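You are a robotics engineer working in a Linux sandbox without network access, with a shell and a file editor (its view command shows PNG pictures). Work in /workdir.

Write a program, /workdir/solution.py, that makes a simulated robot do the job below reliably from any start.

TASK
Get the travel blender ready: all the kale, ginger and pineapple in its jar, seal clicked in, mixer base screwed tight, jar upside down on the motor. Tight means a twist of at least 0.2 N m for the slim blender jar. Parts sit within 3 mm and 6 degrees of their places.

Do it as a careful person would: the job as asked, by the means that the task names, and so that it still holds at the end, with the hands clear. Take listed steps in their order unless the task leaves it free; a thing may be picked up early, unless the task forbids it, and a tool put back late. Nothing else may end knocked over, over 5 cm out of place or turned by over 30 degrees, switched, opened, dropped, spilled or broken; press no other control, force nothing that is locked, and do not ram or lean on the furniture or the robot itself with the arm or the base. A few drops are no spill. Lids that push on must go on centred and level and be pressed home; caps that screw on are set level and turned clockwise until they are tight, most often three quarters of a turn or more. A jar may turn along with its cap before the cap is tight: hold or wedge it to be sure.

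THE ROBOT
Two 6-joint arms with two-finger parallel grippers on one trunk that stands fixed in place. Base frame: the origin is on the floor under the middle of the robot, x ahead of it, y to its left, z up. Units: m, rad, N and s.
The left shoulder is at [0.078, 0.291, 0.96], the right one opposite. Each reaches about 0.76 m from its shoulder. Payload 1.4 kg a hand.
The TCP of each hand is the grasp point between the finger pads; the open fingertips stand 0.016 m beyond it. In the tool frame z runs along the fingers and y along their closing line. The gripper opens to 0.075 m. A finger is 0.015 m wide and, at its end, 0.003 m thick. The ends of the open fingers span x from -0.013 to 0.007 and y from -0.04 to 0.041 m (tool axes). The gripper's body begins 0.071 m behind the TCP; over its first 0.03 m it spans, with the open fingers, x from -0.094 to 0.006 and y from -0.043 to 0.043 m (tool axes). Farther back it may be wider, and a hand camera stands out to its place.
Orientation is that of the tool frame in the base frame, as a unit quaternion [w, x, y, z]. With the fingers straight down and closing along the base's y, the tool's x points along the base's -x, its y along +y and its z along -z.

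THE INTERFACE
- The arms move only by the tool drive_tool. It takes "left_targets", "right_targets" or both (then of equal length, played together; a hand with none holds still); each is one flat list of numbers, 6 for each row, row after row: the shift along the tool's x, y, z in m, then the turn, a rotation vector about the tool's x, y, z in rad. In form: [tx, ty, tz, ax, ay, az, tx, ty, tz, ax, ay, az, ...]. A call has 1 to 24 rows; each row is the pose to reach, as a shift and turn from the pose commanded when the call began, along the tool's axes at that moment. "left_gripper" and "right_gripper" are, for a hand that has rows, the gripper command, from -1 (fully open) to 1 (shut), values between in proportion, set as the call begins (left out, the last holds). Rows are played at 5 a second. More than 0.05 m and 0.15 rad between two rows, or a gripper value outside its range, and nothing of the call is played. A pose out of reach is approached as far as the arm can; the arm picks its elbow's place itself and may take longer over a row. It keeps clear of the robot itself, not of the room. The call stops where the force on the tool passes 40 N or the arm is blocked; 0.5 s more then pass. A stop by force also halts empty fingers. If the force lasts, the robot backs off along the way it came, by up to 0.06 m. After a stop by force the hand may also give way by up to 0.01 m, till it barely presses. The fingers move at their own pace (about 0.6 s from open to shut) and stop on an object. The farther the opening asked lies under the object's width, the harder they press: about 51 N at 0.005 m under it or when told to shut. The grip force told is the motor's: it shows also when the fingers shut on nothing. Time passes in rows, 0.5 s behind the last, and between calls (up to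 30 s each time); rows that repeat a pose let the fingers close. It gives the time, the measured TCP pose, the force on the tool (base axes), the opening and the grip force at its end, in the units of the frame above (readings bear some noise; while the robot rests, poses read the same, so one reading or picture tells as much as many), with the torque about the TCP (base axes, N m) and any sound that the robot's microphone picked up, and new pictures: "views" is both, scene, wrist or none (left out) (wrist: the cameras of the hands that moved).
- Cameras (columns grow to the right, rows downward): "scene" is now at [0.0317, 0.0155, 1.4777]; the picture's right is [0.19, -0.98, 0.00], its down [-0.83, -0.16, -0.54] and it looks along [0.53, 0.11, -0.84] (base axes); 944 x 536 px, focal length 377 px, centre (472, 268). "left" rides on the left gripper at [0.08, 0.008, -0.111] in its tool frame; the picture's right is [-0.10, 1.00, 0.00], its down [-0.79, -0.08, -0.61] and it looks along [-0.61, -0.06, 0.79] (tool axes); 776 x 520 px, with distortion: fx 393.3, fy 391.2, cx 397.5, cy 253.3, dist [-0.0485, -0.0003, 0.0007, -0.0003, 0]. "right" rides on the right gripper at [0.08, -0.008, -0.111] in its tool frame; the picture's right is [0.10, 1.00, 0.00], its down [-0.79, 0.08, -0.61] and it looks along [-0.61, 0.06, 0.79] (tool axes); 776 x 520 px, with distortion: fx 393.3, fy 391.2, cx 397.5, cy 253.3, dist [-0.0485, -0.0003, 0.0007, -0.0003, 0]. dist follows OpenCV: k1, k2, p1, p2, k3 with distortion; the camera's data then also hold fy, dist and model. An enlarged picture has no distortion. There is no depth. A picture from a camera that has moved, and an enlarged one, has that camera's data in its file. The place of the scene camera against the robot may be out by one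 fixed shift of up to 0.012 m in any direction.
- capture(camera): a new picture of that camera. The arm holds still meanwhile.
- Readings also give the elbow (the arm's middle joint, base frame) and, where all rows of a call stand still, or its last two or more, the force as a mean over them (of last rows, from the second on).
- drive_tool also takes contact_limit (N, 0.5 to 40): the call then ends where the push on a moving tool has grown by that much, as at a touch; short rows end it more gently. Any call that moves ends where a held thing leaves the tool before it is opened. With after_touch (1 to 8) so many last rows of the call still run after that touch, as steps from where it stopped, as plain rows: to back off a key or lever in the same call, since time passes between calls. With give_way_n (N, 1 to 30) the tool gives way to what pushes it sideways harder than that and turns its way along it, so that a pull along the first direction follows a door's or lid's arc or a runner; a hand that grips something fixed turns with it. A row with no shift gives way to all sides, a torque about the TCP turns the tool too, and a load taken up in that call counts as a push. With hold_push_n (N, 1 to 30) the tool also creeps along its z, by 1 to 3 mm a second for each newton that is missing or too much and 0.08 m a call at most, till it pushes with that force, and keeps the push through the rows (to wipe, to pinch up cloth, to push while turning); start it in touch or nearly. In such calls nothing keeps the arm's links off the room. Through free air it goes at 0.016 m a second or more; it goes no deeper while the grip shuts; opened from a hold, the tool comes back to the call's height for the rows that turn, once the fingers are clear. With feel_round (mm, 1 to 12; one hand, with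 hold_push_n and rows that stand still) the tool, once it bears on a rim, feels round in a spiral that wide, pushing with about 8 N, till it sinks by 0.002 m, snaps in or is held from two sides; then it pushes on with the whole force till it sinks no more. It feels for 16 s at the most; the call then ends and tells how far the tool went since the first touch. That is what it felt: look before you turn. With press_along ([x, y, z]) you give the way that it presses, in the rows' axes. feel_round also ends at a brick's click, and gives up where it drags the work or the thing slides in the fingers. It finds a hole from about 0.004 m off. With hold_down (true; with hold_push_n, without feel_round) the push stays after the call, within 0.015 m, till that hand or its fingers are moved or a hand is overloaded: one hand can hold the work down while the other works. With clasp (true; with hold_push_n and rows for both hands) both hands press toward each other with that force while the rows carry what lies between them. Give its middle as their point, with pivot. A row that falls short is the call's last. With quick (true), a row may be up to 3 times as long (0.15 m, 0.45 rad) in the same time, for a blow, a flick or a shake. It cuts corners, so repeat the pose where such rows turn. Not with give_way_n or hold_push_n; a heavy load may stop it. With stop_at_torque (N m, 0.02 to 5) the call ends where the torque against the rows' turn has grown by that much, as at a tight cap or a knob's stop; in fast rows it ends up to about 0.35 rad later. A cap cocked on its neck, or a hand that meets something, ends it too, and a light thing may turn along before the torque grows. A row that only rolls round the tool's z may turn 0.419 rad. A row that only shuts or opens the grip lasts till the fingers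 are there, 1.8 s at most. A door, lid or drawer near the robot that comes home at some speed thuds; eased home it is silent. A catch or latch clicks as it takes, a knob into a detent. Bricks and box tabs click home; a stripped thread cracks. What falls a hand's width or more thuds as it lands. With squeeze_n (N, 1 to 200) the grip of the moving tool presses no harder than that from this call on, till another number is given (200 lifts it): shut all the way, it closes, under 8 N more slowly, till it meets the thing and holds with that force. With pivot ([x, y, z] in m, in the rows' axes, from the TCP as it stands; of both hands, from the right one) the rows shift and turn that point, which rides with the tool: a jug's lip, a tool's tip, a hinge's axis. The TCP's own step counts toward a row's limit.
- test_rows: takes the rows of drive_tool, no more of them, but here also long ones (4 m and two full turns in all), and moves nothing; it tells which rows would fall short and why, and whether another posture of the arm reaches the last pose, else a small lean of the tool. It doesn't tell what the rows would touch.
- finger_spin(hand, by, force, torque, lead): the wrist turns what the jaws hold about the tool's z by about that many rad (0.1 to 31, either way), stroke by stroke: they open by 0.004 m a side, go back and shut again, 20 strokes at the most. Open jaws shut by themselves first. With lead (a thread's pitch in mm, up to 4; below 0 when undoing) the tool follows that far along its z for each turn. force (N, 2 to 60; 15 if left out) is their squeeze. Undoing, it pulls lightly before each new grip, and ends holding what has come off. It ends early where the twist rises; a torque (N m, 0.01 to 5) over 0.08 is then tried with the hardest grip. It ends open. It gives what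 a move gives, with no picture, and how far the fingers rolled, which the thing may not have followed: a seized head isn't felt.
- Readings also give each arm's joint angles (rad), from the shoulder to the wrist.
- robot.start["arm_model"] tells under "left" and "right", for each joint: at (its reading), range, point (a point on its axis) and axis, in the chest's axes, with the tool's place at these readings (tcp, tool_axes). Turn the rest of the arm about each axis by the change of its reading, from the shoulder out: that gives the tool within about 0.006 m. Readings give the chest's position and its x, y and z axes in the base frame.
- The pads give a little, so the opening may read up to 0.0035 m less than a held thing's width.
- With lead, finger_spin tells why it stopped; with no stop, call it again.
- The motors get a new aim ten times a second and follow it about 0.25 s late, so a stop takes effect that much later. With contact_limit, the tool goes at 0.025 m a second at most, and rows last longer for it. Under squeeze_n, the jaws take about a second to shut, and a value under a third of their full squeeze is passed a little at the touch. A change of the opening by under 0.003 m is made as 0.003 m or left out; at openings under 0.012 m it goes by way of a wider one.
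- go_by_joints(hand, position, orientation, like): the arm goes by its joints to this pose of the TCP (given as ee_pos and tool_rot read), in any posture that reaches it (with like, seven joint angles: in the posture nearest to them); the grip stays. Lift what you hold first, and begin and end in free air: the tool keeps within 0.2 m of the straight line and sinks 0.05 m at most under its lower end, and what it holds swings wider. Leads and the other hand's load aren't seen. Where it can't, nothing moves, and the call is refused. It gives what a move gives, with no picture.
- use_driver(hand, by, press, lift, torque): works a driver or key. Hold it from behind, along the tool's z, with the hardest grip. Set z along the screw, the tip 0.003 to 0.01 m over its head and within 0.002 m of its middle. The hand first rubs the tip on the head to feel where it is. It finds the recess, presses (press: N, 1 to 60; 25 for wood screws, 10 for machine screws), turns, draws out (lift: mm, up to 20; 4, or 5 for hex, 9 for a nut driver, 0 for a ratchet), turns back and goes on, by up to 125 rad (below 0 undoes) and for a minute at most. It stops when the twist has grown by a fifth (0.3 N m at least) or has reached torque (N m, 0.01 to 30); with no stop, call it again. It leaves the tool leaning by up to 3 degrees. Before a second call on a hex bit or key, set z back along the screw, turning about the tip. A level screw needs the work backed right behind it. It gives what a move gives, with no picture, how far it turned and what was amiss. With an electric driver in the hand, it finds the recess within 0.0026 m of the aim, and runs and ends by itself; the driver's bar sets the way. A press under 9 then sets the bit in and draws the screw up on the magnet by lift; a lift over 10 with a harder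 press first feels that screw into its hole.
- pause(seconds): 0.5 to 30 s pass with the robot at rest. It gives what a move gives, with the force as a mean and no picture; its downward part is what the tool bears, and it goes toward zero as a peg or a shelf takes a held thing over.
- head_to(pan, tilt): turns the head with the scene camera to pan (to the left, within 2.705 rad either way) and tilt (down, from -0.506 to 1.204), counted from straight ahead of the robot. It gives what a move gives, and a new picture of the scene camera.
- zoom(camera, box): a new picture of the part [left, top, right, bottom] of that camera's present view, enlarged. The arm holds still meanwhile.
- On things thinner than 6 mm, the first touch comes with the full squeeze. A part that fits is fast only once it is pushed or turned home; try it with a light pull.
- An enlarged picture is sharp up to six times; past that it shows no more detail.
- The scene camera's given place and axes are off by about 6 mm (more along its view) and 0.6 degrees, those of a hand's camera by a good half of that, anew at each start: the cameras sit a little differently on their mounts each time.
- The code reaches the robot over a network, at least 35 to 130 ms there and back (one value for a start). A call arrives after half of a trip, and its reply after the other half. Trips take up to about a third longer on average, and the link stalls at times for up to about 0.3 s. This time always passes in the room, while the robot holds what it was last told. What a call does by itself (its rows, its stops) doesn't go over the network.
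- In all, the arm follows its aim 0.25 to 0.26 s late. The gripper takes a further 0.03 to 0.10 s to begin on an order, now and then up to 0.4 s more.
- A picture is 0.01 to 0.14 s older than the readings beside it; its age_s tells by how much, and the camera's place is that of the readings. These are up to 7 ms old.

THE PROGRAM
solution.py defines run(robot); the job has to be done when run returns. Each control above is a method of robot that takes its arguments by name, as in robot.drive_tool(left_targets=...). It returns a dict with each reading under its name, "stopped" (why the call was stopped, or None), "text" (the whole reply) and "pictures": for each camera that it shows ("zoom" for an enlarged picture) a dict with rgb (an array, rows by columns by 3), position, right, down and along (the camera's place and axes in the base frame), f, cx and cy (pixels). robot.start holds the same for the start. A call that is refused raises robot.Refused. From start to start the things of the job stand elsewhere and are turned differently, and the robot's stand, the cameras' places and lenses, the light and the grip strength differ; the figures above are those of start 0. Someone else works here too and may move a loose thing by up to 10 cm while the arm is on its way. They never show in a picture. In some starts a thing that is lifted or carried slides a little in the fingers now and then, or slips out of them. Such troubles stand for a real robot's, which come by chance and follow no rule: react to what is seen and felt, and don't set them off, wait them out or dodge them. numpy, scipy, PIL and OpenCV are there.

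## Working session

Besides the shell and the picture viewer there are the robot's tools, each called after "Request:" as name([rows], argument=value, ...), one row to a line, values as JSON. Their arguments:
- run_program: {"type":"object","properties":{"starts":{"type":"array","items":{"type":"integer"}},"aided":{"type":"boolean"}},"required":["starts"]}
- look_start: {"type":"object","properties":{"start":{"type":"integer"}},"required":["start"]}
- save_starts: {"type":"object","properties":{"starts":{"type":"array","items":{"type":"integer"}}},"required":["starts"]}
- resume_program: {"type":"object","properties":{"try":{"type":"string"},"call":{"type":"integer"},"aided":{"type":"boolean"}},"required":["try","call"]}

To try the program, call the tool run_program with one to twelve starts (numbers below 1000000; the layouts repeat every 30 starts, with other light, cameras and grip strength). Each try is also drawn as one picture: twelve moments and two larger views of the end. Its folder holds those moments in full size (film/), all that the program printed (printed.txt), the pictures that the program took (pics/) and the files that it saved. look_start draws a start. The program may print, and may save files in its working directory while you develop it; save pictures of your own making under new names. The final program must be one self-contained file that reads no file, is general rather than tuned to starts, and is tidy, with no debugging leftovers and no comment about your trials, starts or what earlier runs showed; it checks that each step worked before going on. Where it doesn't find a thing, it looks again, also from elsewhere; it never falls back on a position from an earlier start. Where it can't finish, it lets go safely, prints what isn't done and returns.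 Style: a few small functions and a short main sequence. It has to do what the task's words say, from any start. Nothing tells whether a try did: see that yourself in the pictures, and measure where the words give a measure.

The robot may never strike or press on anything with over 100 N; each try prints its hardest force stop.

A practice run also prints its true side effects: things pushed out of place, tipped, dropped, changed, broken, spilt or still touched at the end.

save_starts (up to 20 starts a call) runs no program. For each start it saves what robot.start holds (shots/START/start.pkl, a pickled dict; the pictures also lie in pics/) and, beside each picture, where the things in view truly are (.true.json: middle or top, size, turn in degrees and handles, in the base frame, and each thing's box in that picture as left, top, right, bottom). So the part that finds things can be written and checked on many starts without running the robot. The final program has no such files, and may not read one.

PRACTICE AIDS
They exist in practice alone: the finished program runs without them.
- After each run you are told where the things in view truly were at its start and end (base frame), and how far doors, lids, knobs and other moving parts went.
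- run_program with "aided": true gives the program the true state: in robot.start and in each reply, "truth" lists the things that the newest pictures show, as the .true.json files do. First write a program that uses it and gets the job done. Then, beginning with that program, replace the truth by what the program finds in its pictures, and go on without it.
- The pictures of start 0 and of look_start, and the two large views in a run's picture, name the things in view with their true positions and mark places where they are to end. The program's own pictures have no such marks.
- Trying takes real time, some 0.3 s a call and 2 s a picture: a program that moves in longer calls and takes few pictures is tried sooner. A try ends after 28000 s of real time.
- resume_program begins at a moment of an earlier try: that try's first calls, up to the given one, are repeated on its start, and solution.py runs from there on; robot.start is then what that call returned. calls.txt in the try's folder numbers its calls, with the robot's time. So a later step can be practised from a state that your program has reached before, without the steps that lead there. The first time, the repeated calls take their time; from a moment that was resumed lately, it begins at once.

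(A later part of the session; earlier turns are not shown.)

```bash
cd /workdir/dev; cat p6_motion.py p7_looking.py harness.py; cat ../tab.txt
```

```text
# ---------------------------------------------------------------- moving without touching anything

# Spheres (x, y, z, radius) round a finger, from its pad outward, and round the hand and the links of the arm.
FINGER = np.array([[0.003, 0.002, 0.0135, 0.0025], [-0.003, 0.002, 0.0135, 0.0025], [-0.002, 0.003, 0.002, 0.007], [-0.001, 0.005, -0.013, 0.007],
                   [-0.013, 0.004, -0.013, 0.007], [-0.004, 0.008, -0.028, 0.01], [-0.022, 0.007, -0.028, 0.01], [-0.006, 0.014, -0.045, 0.013],
                   [-0.034, 0.012, -0.045, 0.013], [-0.006, 0.012, -0.063, 0.013], [-0.006, 0.032, -0.063, 0.013], [-0.035, 0.03, -0.063, 0.015],
                   [-0.062, 0.012, -0.063, 0.015], [-0.062, 0.03, -0.063, 0.015]])
PALM = np.array([[x, y, -0.082, 0.018] for x in (-0.01, -0.044, -0.078) for y in (-0.03, 0, 0.03)]
                + [[-0.078, 0, -0.1, 0.024], [-0.044, 0, -0.11, 0.037], [-0.044, 0, -0.14, 0.037], [0.01, 0, -0.121, 0.013],
                   [0.035, 0, -0.121, 0.013], [0.06, 0, -0.121, 0.013], [0.086, 0, -0.119, 0.021]])
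LINKS = (np.array([[0, 0, z, 0.05] for z in (0.1, 0.18, 0.264)]),
         np.array([[0, 0, z, 0.048] for z in (0.06, 0.12, 0.18, 0.252)]),
         np.array([[0, 0, 0.035, 0.042], [0, 0, 0.074, 0.045], [-0.04, 0, 0.074, 0.045], [-0.065, 0, 0.074, 0.042]]))
PLATFORM = box(np.eye(4), (-0.3, -0.39, 0.78), (0.165, 0.39, 0.89))
SIZES = {"kale": (0.016, BITE), "ginger": (0.015, BITE), "pineapple": (0.016, BITE), "ring": (RING_R, RING_H), "rest": (0.052, REST),
         "base": (BASE_R, BASE_H), "jar": (JAR_R, JAR_H), "motor": (0.044, MOTOR_H)}


class Thing:
    """Something to handle, with the pose of the middle of its foot: in the base frame or, while it is held, in the tool's."""

    def __init__(self, kind, T):
        self.kind, self.T, (self.radius, self.height) = kind, T, SIZES[kind]

    @property
    def at(self):
        return self.T[:3, 3]

    def box(self):
        return box(self.T, (-self.radius, -self.radius, 0), (self.radius, self.radius, self.height), self.radius)

    def spheres(self):
        r = min(self.height / 2, 0.012)
        points = lathe(*[(max(self.radius - r, 0), z) for z in np.linspace(r, self.height - r, int(self.height / 0.03) + 1)])[::8]
        return np.c_[apply(self.T, points), np.full(len(points), r)]


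def steps_along(hand, path, pace):
    """Postures along a path of postures, so close together that each can be a row."""
    steps = []
    for a, b in zip(path, path[1:]):
        moves = chain(hand, np.linspace(a, b, 9))[-1]
        size = 8 * (norm(offset(moves[1:], moves[:-1]).reshape(-1, 2, 3)) / [0.13, 0.04]).max()
        steps += list(np.linspace(a, b, int(max(size, abs(b - a).max() / 0.18) / pace) + 2)[1:])
    return steps


class Rig:
    """The robot, with its calibration and what it knows of the things round it."""

    def __init__(self, robot):
        self.robot, self.state = robot, dict(robot.start)
        mounts = {hand: inv(chain(hand, self.q(hand))[-1]) @ camera_pose(robot.start["pictures"][hand]) for hand in SIDE}
        self.calibration = Calibration(None, mounts)
        self.room, self.head, self.things, self.held = None, None, [], dict.fromkeys(SIDE)

    def do(self, control, **arguments):
        reply = getattr(self.robot, control)(**arguments)
        self.state.update(reply)
        return reply

    def q(self, hand):
        return np.delete(self.state[hand + "_joint angles"], 2)

    def tool(self, hand):
        return self.calibration.links(hand, self.q(hand))[-1]

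    def opening(self, hand):
        return self.state[hand + "_opening"]

    def spheres(self, hand, q, opening=None, load=None):
        """The centres and radii of the spheres round an arm and its load at the postures q."""
        finger = FINGER + [0, (self.opening(hand) if opening is None else opening) / 2, 0, 0]
        load = load or self.held[hand]
        parts = [*LINKS, np.concatenate([PALM, finger, finger * [1, -1, 1, 1]] + ([load.spheres()] if load else []))]
        centres = [apply(T, part[:, :3]) for T, part in zip(self.calibration.links(hand, q), parts)]
        return np.concatenate(centres, -2), np.concatenate(parts)[:, 3]

    def clearance(self, hand, q, opening=None, load=None, ignore=(), other=None):
        """How far the arm keeps from everything at each of the postures q, with the other arm where it is or at `other`."""
        points, radii = self.spheres(hand, q, opening, load)
        boxes = [self.room.table, self.room.board, PLATFORM, *self.room.boxes] + [t.box() for t in self.things if t not in ignore]
        gaps = np.min([box_distance(points, *b) for b in boxes], 0)
        if "other" not in ignore:
            others, sizes = self.spheres(OTHER[hand], self.q(OTHER[hand]) if other is None else other)
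            gaps = np.minimum(gaps, (cdist(points.reshape(-1, 3), others) - sizes).min(1).reshape(gaps.shape))
        return (gaps - radii).min(-1)

    def route(self, hand, goal):
        """A short, free path of postures to the goal."""
        start = self.q(hand)
        needed = np.minimum(self.clearance(hand, np.array([start, goal])), 0.018) - 0.003

        def is_free(a, b):
            q = np.linspace(a, b, int(abs(b - a).max() / 0.025) + 2)
            rising = [least + 0.04 * norm(q - end) for least, end in zip(needed, (start, goal))]
            return all(self.clearance(hand, q) > np.minimum(0.015, np.minimum(*rising)))

        if is_free(start, goal):
            return [goal]
        swerve = RANDOM.normal(size=(400, 6)) * RANDOM.uniform(0.05, 0.6, (400, 1)) * [1, 1, 1, 0.2, 0.2, 0.2]
        swerve[:, 3] -= swerve[:, 1] + swerve[:, 2]
        stops = np.clip(start + RANDOM.uniform(-0.2, 1.2, (400, 1)).clip(0, 1) * (goal - start) + swerve, LOW, HIGH)
        stops = stops[self.clearance(hand, stops) > 0.02]
        firsts, lasts = [], []
        for stop in sorted(stops, key=lambda q: norm(q - start) + norm(q - goal))[:120]:
            first, last = is_free(start, stop), is_free(stop, goal)
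            firsts, lasts = firsts + [stop] * first, lasts + [stop] * last
            pairs = [(stop, b) for b in lasts[-6:] if first] + [(a, stop) for a in firsts[-6:] if last]
            for a, b in sorted(pairs, key=lambda pair: norm(pair[0] - pair[1])):
                if is_free(a, b):
                    return [a, goal] if a is b else [a, b, goal]
        raise Failed(f"there is no free way for the {hand} arm")

    def rows(self, hand, poses, opening=None, **options):
        """One call of drive_tool, with the poses given in the tool's own frame."""
        options[hand + "_targets"] = np.c_[poses[:, :3, 3], rotvec(poses[:, :3, :3])].ravel().tolist()
        if opening is not None:
            options[hand + "_gripper"] = float(np.clip(1 - 2 * opening / FULL_OPENING, -1, 1))
        return self.do("drive_tool", **options)

    def follow(self, hand, path, pace=1.0, **options):
        """Drives through the postures; fails where the arm is stopped."""
        while len(path):
            steps = steps_along(hand, [self.q(hand), *path], pace)
            reply = self.rows(hand, inv(chain(hand, self.q(hand))[-1]) @ chain(hand, np.array(steps[:24]))[-1], **options)
            if reply["stopped"]:
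                raise Failed(f"the {hand} arm was stopped: {reply['stopped']}")
            path, pace = steps[24:], 1.1

    def travel(self, hand, goal, **options):
        self.follow(hand, self.route(hand, goal), **options)

    def line(self, hand, A, B):
        """The postures on the straight way from A to B."""
        q, margin = self.calibration.joints(hand, between(A, B, int((norm(offset(B, A).reshape(2, 3)) / [0.1, 0.02]).max()) + 1))
        if margin.min() < -0.03:
            raise Failed(f"the {hand} arm cannot reach")
        return q

    def move(self, hand, T, pace=1.0, within=None, **options):
        """Moves the tool straight to T and, if asked, corrects until it is within so many metres of it."""
        self.follow(hand, self.line(hand, self.tool(hand), T), pace, **options)
        for _ in range(3):
            if within and norm(offset(T, self.tool(hand)) * [0.1, 0.1, 0.1, 1, 1, 1]) > within:
                self.follow(hand, self.line(hand, self.tool(hand), T))

    def grip(self, hand, opening, force=200):
        self.rows(hand, np.eye(4)[None], opening, squeeze_n=force)
        return self.opening(hand)
# ---------------------------------------------------------------- looking

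FOOD = {"kale": 3, "ginger": 1, "pineapple": 3}
SURE = {"kale": 0.6, "ginger": 0.58, "pineapple": 0.6, "ring": 0.55, "base": 0.5, "jar": 0.33, "motor": 0.5}
OUTLOOKS = np.array([[0.04, 0.1, 1.72, 1.32, 0.96, 0.04], [0.39, 0.09, 1.53, 1.22, 1.44, -0.93], [0.51, -0.42, 2.21, 0.79, 1.71, -0.6],
                     [0.83, -0.07, 2.25, 0.39, 2.07, -1.36], [1.1, 0.75, 1.19, 1.28, 2.3, -1.55], [0.88, 0.39, 1.19, 1.3, 1.74, 1.52],
                     [0.27, 0.44, 1.49, 1.06, 1.15, 1.03], [0.27, -0.24, 2.38, 0.39, 0.98, 1.68]])


def overview(rig):
    """A sharp picture of the whole table from the head."""
    wide = rig.do("capture", camera="scene")["pictures"]["scene"]
    size = 0.9 * wide["f"] * np.divide(wide["rgb"].shape[1::-1], wide["rgb"].shape[1])
    corners = [np.array([wide["cx"] - 0.75 * wide["f"], wide["cy"]]) + (size - 4) * (i, j) for i in (0, 1) for j in (-1, 0)]
    tiles = [rig.do("zoom", camera="scene", box=np.int32([*c, *(c + size)]).tolist())["pictures"]["zoom"] for c in corners]
    return View(stitch([wide] + tiles), rig.calibration.head())


def look(rig, hand):
    """A picture of the hand's camera, placed by the table's grain where enough of that shows."""
    picture, q = rig.do("capture", camera=hand)["pictures"][hand], rig.q(hand)
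    view = View(picture, rig.calibration.camera(hand, q), rig.wood[hand])
    match = rig.calibration.add(hand, q, view, rig.head, rig.room)
    if match:
        view.T, rig.wood[hand] = rig.calibration.matched_camera(hand, *match), view.wood
    return view


def calibrate(rig):
    """Parks the arms, maps the table with the head camera and has both hands look at it from many sides."""
    for hand in SIDE:
        rig.follow(hand, [PARK], opening=FULL_OPENING)
    rig.calibration.nominal_head = camera_pose(rig.do("head_to", pan=0.0, tilt=1.0)["pictures"]["scene"])
    rig.head = overview(rig)
    rig.room, rig.wood = Room(rig.head), dict.fromkeys(SIDE, rig.head.wood)
    for hand in SIDE:
        views = []
        for q in OUTLOOKS[rig.clearance(hand, OUTLOOKS) > 0.03]:
            rig.travel(hand, q)
            views.append(look(rig, hand))
        if len(rig.calibration.matches[hand]) < 4:
            raise Failed(f"the {hand} camera could not be matched to the table")
        rig.calibration.fingertips[hand] = find_fingertips(views, rig.calibration.mounts[hand])
        rig.travel(hand, PARK)
    rig.calibration.adjust()
    rig.calibration.fix_head()
    rig.head.T = rig.calibration.head()
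    rig.room = Room(rig.head)


def sight(rig, view, kind, count=1, near=None, within=0.12):
    """The things of a kind that a view shows standing on the table, anywhere or near a place."""
    spots = rig.room.surface(rig.room.spots(0.004))
    spots = spots if near is None else spots[norm((spots - near)[:, :2]) < within]
    found = search(view, kind, spots + (kind == "ring") * REST * UP, count, (0, np.pi / 2) if kind in FOOD else None)
    return [Thing(kind, T) for score, T in found if score > SURE[kind]]
"""Development harness: logging, checkpoints."""
import sys,os,pickle,time
os.environ['OMP_NUM_THREADS']='1'; os.environ['OPENBLAS_NUM_THREADS']='1'
import lib
from lib import *
cv2.setNumThreads(1)
np.set_printoptions(precision=4,suppress=True,linewidth=200)
class Logged:
    def __init__(s,robot,n=0): s._r=robot; s.n=n; s.start=robot.start; s.Refused=robot.Refused; s.truth={}; s.verbose=False
    def __getattr__(s,name):
        f=getattr(s._r,name)
        def g(**k):
            r=f(**k); s.n+=1
            for t in r.get('truth',[]): s.truth[t['name']]=t
            if s.verbose or r.get('stopped'): print('  [%d]'%s.n,name,{a:b for a,b in k.items() if 'targets' not in a},'->',r.get('stopped'),notes(r))
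            return r
        return g
def notes(r): return ' | '.join(l for l in r['text'].split('\n') if not l.startswith(('left_','right_','time:','chest','head pan')))[:400]
def checkpoint(rig,name,**extra):
    robot=rig.robot; maps=rig.head.maps,rig.head.channels; rig.robot=None; rig.head.maps={}; rig.head.channels=None; rig.state.pop('pictures',None)
    pickle.dump((rig,robot.n,extra),open(name+'.pkl','wb')); rig.robot=robot; rig.head.maps,rig.head.channels=maps
    print('CHECKPOINT',name,'call',robot.n)
def restore(robot,path):
    rig,n,extra=pickle.load(open(path,'rb')); h=rig.head
    rig.head=View(dict(rgb=h.rgb,f=h.f[0],cx=h.centre[0]+.5,cy=h.centre[1]+.5),h.T)
    if robot: rig.robot=Logged(robot,n); rig.state.update(robot.start)
    return rig,extra
def headzoom(rig,P,r):
    w=rig.head; f0=rig.f0; c=rig.c0
    X=apply(inv(w.T),np.array(P,float)); u,v=X[:2]/X[2]*f0+c; s=max(f0*r/X[2],536/12)
    p=rig.do('zoom',camera='scene',box=[int(u-s*944/536),int(v-s),int(u+s*944/536),int(v+s)])['pictures']['zoom']
    return View(p,w.T,w.wood)
def spheres_on(rig,v,hands=SIDE):
    im=np.clip(v.rgb*1.6,0,255).astype(np.uint8)
    for h in hands:
        for p,r in zip(*rig.spheres(h,rig.q(h))):
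            z=apply(inv(v.T),p)[2]
            if z>0.05: cv2.circle(im,tuple(np.int32(v.project(p).clip(-9999,9999))),int(r*v.f[0]/z),(255,0,255),1)
    return im
def put(name,im): cv2.imwrite(name+'.png',im[...,::-1])
START 0 [0.2919, 0.1628, 0.9929] [0.3134, -0.1146, 0.993] [0.195, 1.0] [-0.0001, -0.0002, 0.9598]
    ginger nub [0.382, 0.032, 0.751] [0.024, 0.022, 0.023] -90.0 0 [0.74, 0.763] 
    ginger shot pack [0.244, 0.477, 0.758] [0.125, 0.054, 0.036] 43.0 0 [0.74, 0.776] 
    kale wad [0.294, 0.064, 0.752] [0.023, 0.023, 0.023] 127.0 0 [0.74, 0.763] 
    kale wad [0.346, -0.004, 0.752] [0.023, 0.023, 0.023] 98.0 0 [0.74, 0.763] 
    kale wad [0.469, 0.066, 0.752] [0.023, 0.023, 0.023] 38.0 0 [0.74, 0.763] 
    pineapple cube [0.374, 0.366, 0.752] [0.023, 0.023, 0.023] 120.0 0 [0.74, 0.763] 
    pineapple cube [0.412, -0.046, 0.752] [0.023, 0.023, 0.023] 93.0 0 [0.74, 0.763] 
    pineapple cube [0.477, 0.26, 0.752] [0.023, 0.023, 0.023] 31.0 0 [0.74, 0.763] 
    seal ring [0.714, -0.105, 0.757] [0.054, 0.052, 0.004] -28.0 0 [0.755, 0.759] 
    slim blender jar [0.678, 0.04, 0.817] [0.06, 0.06, 0.155] 115.0 180 [0.74, 0.895] 
    small chopping board [0.339, 0.219, 0.746] [0.23, 0.15, 0.012] -45.0 0 [0.74, 0.752] 
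    small mixer base [0.503, -0.086, 0.758] [0.06, 0.06, 0.036] 124.0 0 [0.74, 0.776] 
    travel blender motor [0.548, 0.138, 0.791] [0.096, 0.096, 0.102] -45.0 0 [0.74, 0.842] 
START 1 [0.3075, 0.1292, 0.9929] [0.3068, -0.1298, 0.9934] [0.253, 1.03] [0.0, -0.0001, 0.9601]
    ginger nub [0.464, 0.261, 0.751] [0.024, 0.022, 0.023] -83.0 0 [0.74, 0.763] 
< truncated lines 263-539 >
...ow': 0.0, 'shut_open': [90.0, 0.0]}
    green mailer right lid wing [0.221, 0.47, 0.741] None None None None {'handles': [[0.239, 0.468, 0.741]], 'moves': 'turns', 'axis': [-0.71, -0.71, 0.0], 'pivot': [0.207, 0.48, 0.741], 'now': 0.0, 'shut_open': [90.0, 0.0]}
    kale wad [0.35, 0.016, 0.752] [0.023, 0.023, 0.023] 134.0 0 [0.74, 0.763] 
    kale wad [0.443, -0.025, 0.752] [0.023, 0.023, 0.023] 174.0 0 [0.74, 0.763] 
    kale wad [0.569, 0.155, 0.752] [0.023, 0.023, 0.023] -18.0 0 [0.74, 0.763] 
    pineapple cube [0.382, 0.12, 0.764] [0.023, 0.023, 0.023] -52.0 0 [0.752, 0.775] 
    pineapple cube [0.411, -0.087, 0.752] [0.023, 0.023, 0.023] 11.0 0 [0.74, 0.763] 
    pineapple cube [0.518, 0.229, 0.752] [0.023, 0.023, 0.023] -88.0 0 [0.74, 0.763] 
    seal ring [0.67, -0.234, 0.757] [0.054, 0.052, 0.004] -28.0 0 [0.755, 0.759] 
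    slim blender jar [0.712, -0.068, 0.817] [0.06, 0.06, 0.155] 155.0 180 [0.74, 0.895] 
    small chopping board [0.41, 0.148, 0.746] [0.23, 0.15, 0.012] -45.0 0 [0.74, 0.752] 
    small mixer base [0.513, -0.102, 0.758] [0.06, 0.06, 0.036] 22.0 0 [0.74, 0.776] 
    travel blender motor [0.619, 0.067, 0.791] [0.096, 0.096, 0.102] -45.0 0 [0.74, 0.842] 
START 20 [0.2663, 0.0588, 0.9929] [0.2391, -0.4804, 1.032] [0.4, 0.876] [-0.0001, 0.0, 0.9599]
    ginger nub [0.502, -0.113, 0.751] [0.024, 0.022, 0.023] -52.0 0 [0.74, 0.763] 
    ginger shot pack [0.244, 0.407, 0.758] [0.125, 0.054, 0.036] 43.0 0 [0.74, 0.776] 
    kale wad [0.313, 0.221, 0.764] [0.023, 0.023, 0.023] -52.0 0 [0.752, 0.775] 
    kale wad [0.455, 0.25, 0.752] [0.023, 0.023, 0.023] -110.0 0 [0.74, 0.763] 
    kale wad [0.501, 0.193, 0.752] [0.023, 0.023, 0.023] 109.0 0 [0.74, 0.763] 
    pineapple cube [0.323, -0.047, 0.752] [0.023, 0.023, 0.023] 144.0 0 [0.74, 0.763] 
    pineapple cube [0.44, -0.041, 0.752] [0.023, 0.023, 0.023] 160.0 0 [0.74, 0.763] 
    pineapple cube [0.45, 0.034, 0.752] [0.023, 0.023, 0.023] 27.0 0 [0.74, 0.763] 
    seal ring [0.581, -0.222, 0.757] [0.054, 0.052, 0.004] -54.0 0 [0.755, 0.759] 
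    slim blender jar [0.663, -0.048, 0.817] [0.06, 0.06, 0.155] 157.0 180 [0.74, 0.895] 
    small chopping board [0.311, 0.179, 0.746] [0.23, 0.15, 0.012] -44.0 0 [0.74, 0.752] 
    small mixer base [0.703, -0.267, 0.758] [0.06, 0.06, 0.036] 24.0 0 [0.74, 0.776] 
    travel blender motor [0.548, 0.067, 0.791] [0.096, 0.096, 0.102] -45.0 0 [0.74, 0.842] 
START 21 [0.3081, 0.1284, 0.9927] [0.3062, -0.1314, 0.9929] [0.581, 1.025] [-0.0001, -0.0002, 0.96]
    ginger nub [0.53, -0.049, 0.751] [0.024, 0.022, 0.023] 47.0 0 [0.74, 0.763] 
    ginger shot pack [0.244, 0.407, 0.758] [0.125, 0.054, 0.036] 43.0 0 [0.74, 0.776] 
    kale wad [0.289, 0.002, 0.752] [0.023, 0.023, 0.023] 12.0 0 [0.74, 0.763] 
    kale wad [0.292, 0.317, 0.752] [0.023, 0.023, 0.023] -45.0 0 [0.74, 0.763] 
    kale wad [0.425, -0.002, 0.752] [0.023, 0.023, 0.023] 177.0 0 [0.74, 0.763] 
    pineapple cube [0.369, -0.072, 0.752] [0.023, 0.023, 0.023] 154.0 0 [0.74, 0.763] 
    pineapple cube [0.406, 0.24, 0.752] [0.023, 0.023, 0.023] 123.0 0 [0.74, 0.763] 
    pineapple cube [0.561, 0.164, 0.752] [0.023, 0.023, 0.023] -173.0 0 [0.74, 0.763] 
    seal ring [0.73, -0.124, 0.757] [0.054, 0.052, 0.004] -20.0 0 [0.755, 0.759] 
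    slim blender jar [0.657, -0.007, 0.817] [0.06, 0.06, 0.155] 105.0 180 [0.74, 0.895] 
    small chopping board [0.339, 0.148, 0.746] [0.23, 0.15, 0.012] -45.0 0 [0.74, 0.752] 
    small mixer base [0.495, -0.145, 0.758] [0.06, 0.06, 0.036] -73.0 0 [0.74, 0.776] 
    travel blender motor [0.548, 0.067, 0.791] [0.096, 0.096, 0.102] -45.0 0 [0.74, 0.842] 
START 22 [0.2825, 0.4298, 0.9913] [0.3236, -0.2274, 1.0181] [-0.079, 1.051] [-0.0001, -0.0, 0.9601]
    ginger nub [0.329, -0.045, 0.751] [0.024, 0.022, 0.023] -70.0 0 [0.74, 0.763] 
    green mailer front wall [0.26, 0.57, 0.741] None None None None {'moves': 'turns', 'axis': [0.0, 1.0, 0.0], 'pivot': [0.284, 0.57, 0.741], 'now': 0.0, 'shut_open': [90.0, 0.0]}
    green mailer right back ear [0.411, 0.463, 0.741] None None None None {'handles': [[0.407, 0.445, 0.741]], 'moves': 'turns', 'axis': [-1.0, 0.0, 0.0], 'pivot': [0.413, 0.485, 0.741], 'now': 0.0, 'shut_open': [90.0, 0.0]}
    green mailer right front ear [0.261, 0.463, 0.741] None None None None {'handles': [[0.265, 0.445, 0.741]], 'moves': 'turns', 'axis': [-1.0, 0.0, 0.0], 'pivot': [0.259, 0.485, 0.741], 'now': -0.0, 'shut_open': [90.0, 0.0]}
    green mailer right inner wall [0.336, 0.403, 0.741] None None None None {'handles': [[0.336, 0.388, 0.741]], 'moves': 'turns', 'axis': [-1.0, 0.0, 0.0], 'pivot': [0.336, 0.427, 0.741], 'now': 0.0, 'shut_open': [90.0, 0.0]}
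    green mailer right outer wall [0.336, 0.457, 0.741] None None None None {'moves': 'turns', 'axis': [-1.0, 0.0, 0.0], 'pivot': [0.336, 0.482, 0.741], 'now': 0.0, 'shut_open': [90.0, 0.0]}
    green mailer right wall top [0.336, 0.43, 0.741] None None None None {'moves': 'turns', 'axis': [-1.0, 0.0, 0.0], 'pivot': [0.336, 0.434, 0.741], 'now': 0.0, 'shut_open': [90.0, 0.0]}
    kale wad [0.354, -0.147, 0.752] [0.023, 0.023, 0.023] -8.0 0 [0.74, 0.763] 
    kale wad [0.482, 0.269, 0.752] [0.023, 0.023, 0.023] -11.0 0 [0.74, 0.763] 
    kale wad [0.536, 0.172, 0.752] [0.023, 0.023, 0.023] 56.0 0 [0.74, 0.763] 
    pineapple cube [0.279, 0.018, 0.752] [0.023, 0.023, 0.023] -50.0 0 [0.74, 0.763] 
    pineapple cube [0.497, 0.008, 0.752] [0.023, 0.023, 0.023] -43.0 0 [0.74, 0.763] 
    pineapple cube [0.519, 0.093, 0.752] [0.023, 0.023, 0.023] 91.0 0 [0.74, 0.763] 
    seal ring [0.441, -0.398, 0.757] [0.054, 0.052, 0.004] -56.0 0 [0.755, 0.759] 
    slim blender jar [0.52, -0.229, 0.817] [0.06, 0.06, 0.155] 65.0 180 [0.74, 0.895] 
    small mixer base [0.371, -0.23, 0.758] [0.06, 0.06, 0.036] 64.0 0 [0.74, 0.776] 
START 23 [0.3026, 0.1401, 1.0179] [0.3053, -0.145, 1.0269] [0.059, 1.028] [-0.0001, -0.0, 0.9599]
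    drying rest [0.565, 0.045, 0.747] [0.08, 0.072, 0.015] -61.0 0 [0.74, 0.755] 
    ginger nub [0.39, -0.062, 0.751] [0.024, 0.022, 0.023] 145.0 0 [0.74, 0.763] 
    kale wad [0.262, 0.152, 0.752] [0.023, 0.023, 0.023] -68.0 0 [0.74, 0.763] 
    kale wad [0.408, 0.063, 0.752] [0.023, 0.023, 0.023] 135.0 0 [0.74, 0.763] 
    kale wad [0.432, 0.292, 0.752] [0.023, 0.023, 0.023] 53.0 0 [0.74, 0.763] 
    pineapple cube [0.284, 0.056, 0.752] [0.023, 0.023, 0.023] 123.0 0 [0.74, 0.763] 
    pineapple cube [0.354, -0.014, 0.752] [0.023, 0.023, 0.023] 161.0 0 [0.74, 0.763] 
    pineapple cube [0.472, 0.092, 0.752] [0.023, 0.023, 0.023] -92.0 0 [0.74, 0.763] 
    seal ring [0.565, 0.045, 0.757] [0.054, 0.052, 0.004] -61.0 0 [0.755, 0.759] 
    slim blender jar [0.656, 0.124, 0.817] [0.06, 0.06, 0.155] 158.0 180 [0.74, 0.895] 
    small chopping board [0.304, 0.255, 0.746] [0.23, 0.15, 0.012] -45.0 0 [0.74, 0.752] 
    small mixer base [0.474, -0.094, 0.758] [0.06, 0.06, 0.036] -157.0 0 [0.74, 0.776] 
    travel blender motor [0.513, 0.173, 0.791] [0.096, 0.096, 0.102] -45.0 0 [0.74, 0.842] 
START 24 [0.307, 0.1302, 0.9929] [0.2708, -0.4461, 0.9917] [-0.075, 1.098] [0.0001, -0.0001, 0.9599]
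    ginger nub [0.253, 0.351, 0.751] [0.024, 0.022, 0.023] -118.0 0 [0.74, 0.763] 
    ginger shot pack [0.209, 0.442, 0.758] [0.125, 0.054, 0.036] 43.0 0 [0.74, 0.776] 
    kale wad [0.218, 0.074, 0.752] [0.023, 0.023, 0.023] -5.0 0 [0.74, 0.763] 
    kale wad [0.407, -0.076, 0.752] [0.023, 0.023, 0.023] -153.0 0 [0.74, 0.763] 
    kale wad [0.445, 0.213, 0.752] [0.023, 0.023, 0.023] 16.0 0 [0.74, 0.763] 
    pineapple cube [0.24, 0.177, 0.764] [0.023, 0.023, 0.023] -66.0 0 [0.752, 0.775] 
    pineapple cube [0.503, -0.04, 0.752] [0.023, 0.023, 0.023] -50.0 0 [0.74, 0.763] 
    pineapple cube [0.632, 0.054, 0.752] [0.023, 0.023, 0.023] 77.0 0 [0.74, 0.763] 
    seal ring [0.545, -0.184, 0.757] [0.054, 0.052, 0.004] -58.0 0 [0.755, 0.759] 
    slim blender jar [0.569, -0.064, 0.817] [0.06, 0.06, 0.155] 145.0 180 [0.74, 0.895] 
    small chopping board [0.307, 0.16, 0.746] [0.23, 0.15, 0.012] -45.0 0 [0.74, 0.752] 
    small mixer base [0.262, 0.022, 0.758] [0.06, 0.06, 0.036] 51.0 0 [0.74, 0.776] 
    travel blender motor [0.513, 0.103, 0.791] [0.096, 0.096, 0.102] -45.0 0 [0.74, 0.842] 
START 25 [0.323, 0.227, 0.9927] [0.2923, -0.4142, 0.9924] [0.599, 1.072] [0.0001, 0.0001, 0.9599]
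    ginger nub [0.366, -0.012, 0.751] [0.024, 0.022, 0.023] 1.0 0 [0.74, 0.763] 
    ginger shot pack [0.244, 0.477, 0.758] [0.125, 0.054, 0.036] 43.0 0 [0.74, 0.776] 
    kale wad [0.374, 0.354, 0.752] [0.023, 0.023, 0.023] 82.0 0 [0.74, 0.763] 
    kale wad [0.432, 0.334, 0.752] [0.023, 0.023, 0.023] -162.0 0 [0.74, 0.763] 
    kale wad [0.438, 0.102, 0.752] [0.023, 0.023, 0.023] 70.0 0 [0.74, 0.763] 
    leaflet [0.669, 0.322, 0.873] [0.42, 0.193, 0.265] -54.0 0 [0.74, 1.005] 
    pineapple cube [0.256, 0.39, 0.752] [0.023, 0.023, 0.023] 99.0 0 [0.74, 0.763] 
    pineapple cube [0.284, 0.091, 0.752] [0.023, 0.023, 0.023] -166.0 0 [0.74, 0.763] 
    pineapple cube [0.501, 0.26, 0.752] [0.023, 0.023, 0.023] -68.0 0 [0.74, 0.763] 
    seal ring [0.675, -0.069, 0.757] [0.054, 0.052, 0.004] -77.0 0 [0.755, 0.759] 
    slim blender jar [0.61, 0.058, 0.817] [0.06, 0.06, 0.155] 139.0 180 [0.74, 0.895] 
    small chopping board [0.339, 0.219, 0.746] [0.23, 0.15, 0.012] -45.0 0 [0.74, 0.752] 
    small mixer base [0.466, -0.006, 0.758] [0.06, 0.06, 0.036] 136.0 0 [0.74, 0.776] 
    travel blender motor [0.548, 0.138, 0.791] [0.096, 0.096, 0.102] -45.0 0 [0.74, 0.842] 
START 26 [0.3136, 0.2404, 0.9927] [0.2935, -0.4084, 0.9918] [0.508, 0.935] [0.0001, 0.0002, 0.9598]
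    ginger nub [0.22, 0.175, 0.751] [0.024, 0.022, 0.023] -63.0 0 [0.74, 0.763] 
    ginger shot pack [0.209, 0.513, 0.758] [0.125, 0.054, 0.036] 43.0 0 [0.74, 0.776] 
    green mailer right back ear [0.07, 0.512, 0.741] None None None None {'handles': [[0.08, 0.496, 0.741]], 'moves': 'turns', 'axis': [-0.71, -0.71, 0.0], 'pivot': [0.055, 0.529, 0.741], 'now': 0.0, 'shut_open': [90.0, 0.0]}
    kale wad [0.223, 0.394, 0.752] [0.023, 0.023, 0.023] -126.0 0 [0.74, 0.763] 
    kale wad [0.419, 0.086, 0.752] [0.023, 0.023, 0.023] -33.0 0 [0.74, 0.763] 
    kale wad [0.424, 0.304, 0.752] [0.023, 0.023, 0.023] -117.0 0 [0.74, 0.763] 
    leaflet [0.712, 0.369, 0.873] [0.42, 0.193, 0.265] -47.0 0 [0.74, 1.005] 
    pineapple cube [0.305, 0.065, 0.752] [0.023, 0.023, 0.023] 24.0 0 [0.74, 0.763] 
    pineapple cube [0.35, -0.023, 0.752] [0.023, 0.023, 0.023] 44.0 0 [0.74, 0.763] 
    pineapple cube [0.4, -0.072, 0.752] [0.023, 0.023, 0.023] 151.0 0 [0.74, 0.763] 
    seal ring [0.64, -0.069, 0.757] [0.054, 0.052, 0.004] -46.0 0 [0.755, 0.759] 
    slim blender jar [0.575, 0.047, 0.817] [0.06, 0.06, 0.155] 114.0 180 [0.74, 0.895] 
    small chopping board [0.304, 0.255, 0.746] [0.23, 0.15, 0.012] -45.0 0 [0.74, 0.752] 
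    small mixer base [0.692, 0.146, 0.758] [0.06, 0.06, 0.036] 64.0 0 [0.74, 0.776] 
    travel blender motor [0.513, 0.173, 0.791] [0.096, 0.096, 0.102] -45.0 0 [0.74, 0.842] 
START 27 [0.333, 0.2115, 0.9929] [0.2616, -0.0815, 0.9927] [0.126, 1.011] [0.0001, -0.0001, 0.9599]
    drying rest [0.602, -0.177, 0.747] [0.08, 0.072, 0.015] -62.0 0 [0.74, 0.755] 
    ginger nub [0.499, 0.05, 0.751] [0.024, 0.022, 0.023] 86.0 0 [0.74, 0.763] 
    ginger shot pack [0.244, 0.477, 0.758] [0.125, 0.054, 0.036] 43.0 0 [0.74, 0.776] 
    kale wad [0.265, 0.387, 0.752] [0.023, 0.023, 0.023] -41.0 0 [0.74, 0.763] 
    kale wad [0.389, 0.226, 0.764] [0.023, 0.023, 0.023] -65.0 0 [0.752, 0.775] 
    kale wad [0.483, 0.301, 0.752] [0.023, 0.023, 0.023] 7.0 0 [0.74, 0.763] 
    leaflet [0.713, 0.309, 0.873] [0.42, 0.193, 0.265] -57.0 0 [0.74, 1.005] 
    pineapple cube [0.382, 0.342, 0.752] [0.023, 0.023, 0.023] 92.0 0 [0.74, 0.763] 
    pineapple cube [0.446, -0.021, 0.752] [0.023, 0.023, 0.023] 48.0 0 [0.74, 0.763] 
    pineapple cube [0.502, -0.116, 0.752] [0.023, 0.023, 0.023] -16.0 0 [0.74, 0.763] 
    seal ring [0.602, -0.177, 0.757] [0.054, 0.052, 0.004] -62.0 0 [0.755, 0.759] 
    slim blender jar [0.68, 0.052, 0.817] [0.06, 0.06, 0.155] 114.0 180 [0.74, 0.895] 
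    small chopping board [0.339, 0.219, 0.746] [0.23, 0.15, 0.012] -45.0 0 [0.74, 0.752] 
    small mixer base [0.364, 0.007, 0.758] [0.06, 0.06, 0.036] 2.0 0 [0.74, 0.776] 
    travel blender motor [0.548, 0.138, 0.791] [0.096, 0.096, 0.102] -45.0 0 [0.74, 0.842] 
START 28 [0.2945, 0.1561, 0.993] [0.3097, -0.1254, 0.9931] [0.178, 1.002] [0.0, 0.0001, 0.9599]
    drying rest [0.567, -0.136, 0.747] [0.08, 0.072, 0.015] -56.0 0 [0.74, 0.755] 
    ginger nub [0.384, -0.006, 0.751] [0.024, 0.022, 0.023] -126.0 0 [0.74, 0.763] 
    ginger shot pack [0.209, 0.442, 0.758] [0.125, 0.054, 0.036] 43.0 0 [0.74, 0.776] 
    kale wad [0.275, 0.273, 0.764] [0.023, 0.023, 0.023] -34.0 0 [0.752, 0.775] 
    kale wad [0.317, 0.234, 0.764] [0.023, 0.023, 0.023] -47.0 0 [0.752, 0.775] 
    kale wad [0.395, 0.282, 0.752] [0.023, 0.023, 0.023] 46.0 0 [0.74, 0.763] 
    leaflet [0.627, 0.315, 0.873] [0.42, 0.193, 0.265] -50.0 0 [0.74, 1.005] 
    pineapple cube [0.25, 0.202, 0.764] [0.023, 0.023, 0.023] -60.0 0 [0.752, 0.775] 
    pineapple cube [0.426, 0.06, 0.752] [0.023, 0.023, 0.023] 43.0 0 [0.74, 0.763] 
    pineapple cube [0.49, 0.235, 0.752] [0.023, 0.023, 0.023] -71.0 0 [0.74, 0.763] 
    seal ring [0.567, -0.136, 0.757] [0.054, 0.052, 0.004] -56.0 0 [0.755, 0.759] 
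    slim blender jar [0.631, 0.02, 0.817] [0.06, 0.06, 0.155] 138.0 180 [0.74, 0.895] 
    small chopping board [0.319, 0.192, 0.746] [0.23, 0.15, 0.012] -39.0 0 [0.74, 0.752] 
    small mixer base [0.515, -0.227, 0.758] [0.06, 0.06, 0.036] -98.0 0 [0.74, 0.776] 
    travel blender motor [0.513, 0.103, 0.791] [0.096, 0.096, 0.102] -45.0 0 [0.74, 0.842] 
START 29 [0.2413, 0.1277, 1.0333] [0.31, -0.1235, 0.9931] [0.209, 1.073] [-0.0, 0.0001, 0.9601]
    drying rest [0.622, -0.186, 0.747] [0.08, 0.072, 0.015] -49.0 0 [0.74, 0.755] 
    ginger nub [0.421, -0.13, 0.751] [0.024, 0.022, 0.023] -24.0 0 [0.74, 0.763] 
    ginger shot pack [0.209, 0.442, 0.758] [0.125, 0.054, 0.036] 43.0 0 [0.74, 0.776] 
    kale wad [0.244, 0.339, 0.752] [0.023, 0.023, 0.023] 142.0 0 [0.74, 0.763] 
    kale wad [0.408, 0.016, 0.752] [0.023, 0.023, 0.023] -155.0 0 [0.74, 0.763] 
    kale wad [0.441, 0.244, 0.752] [0.023, 0.023, 0.023] 124.0 0 [0.74, 0.763] 
    pineapple cube [0.304, -0.041, 0.752] [0.023, 0.023, 0.023] 110.0 0 [0.74, 0.763] 
    pineapple cube [0.38, -0.064, 0.752] [0.023, 0.023, 0.023] 9.0 0 [0.74, 0.763] 
    pineapple cube [0.381, 0.308, 0.752] [0.023, 0.023, 0.023] 75.0 0 [0.74, 0.763] 
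    seal ring [0.622, -0.186, 0.757] [0.054, 0.052, 0.004] -49.0 0 [0.755, 0.759] 
    slim blender jar [0.646, -0.024, 0.817] [0.06, 0.06, 0.155] 102.0 180 [0.74, 0.895] 
    small chopping board [0.304, 0.184, 0.746] [0.23, 0.15, 0.012] -45.0 0 [0.74, 0.752] 
    small mixer base [0.206, 0.079, 0.758] [0.06, 0.06, 0.036] -164.0 0 [0.74, 0.776] 
    travel blender motor [0.513, 0.103, 0.791] [0.096, 0.096, 0.102] -45.0 0 [0.74, 0.842] 
```

```bash
cd /workdir; cat mont.py; ls runs/012_start62; cat runs/012_start62/printed.txt | head -30; python3 mont.py pics/m.png 2 800 runs/012_start62/s{0,1,2,3}.png; python3 mont.py pics/m2.png 2 800 runs/012_start62/s{4,5,6,7}.png
```

```text
import sys,cv2,numpy as np
def mont(files,out,cols=2,w=800):
    ims=[]
    for f in files:
        im=cv2.imread(f) if isinstance(f,str) else f
        im=cv2.resize(im,(w,int(im.shape[0]*w/im.shape[1])),interpolation=cv2.INTER_AREA if im.shape[1]>w else cv2.INTER_CUBIC)
        if isinstance(f,str): cv2.putText(im,f.split('/')[-1],(5,15),0,0.5,(0,255,255),1)
        ims.append(im)
    h=max(i.shape[0] for i in ims)
    ims=[np.pad(i,((0,h-i.shape[0]),(0,0),(0,0))) for i in ims]
    while len(ims)%cols: ims.append(np.zeros_like(ims[0]))
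    cv2.imwrite(out,np.vstack([np.hstack(ims[i:i+cols]) for i in range(0,len(ims),cols)]))
if __name__=='__main__':
    mont(sys.argv[4:],sys.argv[1],int(sys.argv[2]),int(sys.argv[3]))
cal.pkl
calls.txt
film
film.png
pics
printed.txt
s0.png
s1.png
s2.png
s3.png
s4.png
s5.png
s6.png
s7.png
solution.py
v6.pkl
[('jar', array([0.589, 0.055, 0.74 ])), ('motor', array([0.507, 0.175, 0.74 ])), ('base', array([0.393, 0.116, 0.74 ])), ('ring', array([ 0.525, -0.083,  0.755])), ('kale', array([0.369, 0.339, 0.74 ])), ('kale', array([0.267, 0.087, 0.74 ])), ('kale', array([0.258, 0.432, 0.74 ])), ('ginger', array([0.548, 0.003, 0.74 ])), ('pineapple', array([ 0.389, -0.003,  0.74 ])), ('pineapple', array([0.626, 0.116, 0.74 ])), ('pineapple', array([0.455, 0.303, 0.74 ]))] 19.136445633
CHECKPOINT cal call 44
[ 0.674   0.1749  1.8455 -0.3492  0.7067 -0.0844] 0.6716851881551097
[ 0.663  -0.0142  1.8472  0.2965  0.7741 -1.6407] 0.418284555598899
[0.5386 0.2625 1.5134 0.442  0.6721 0.6458] 0.6371075033406483
[0.4582 0.3813 1.5845 0.4778 1.7023 0.1104] 1.0582283510536517
[ 0.6914  0.274   1.6109  1.223   1.1064 -1.5192] 0.31295714965383925
```

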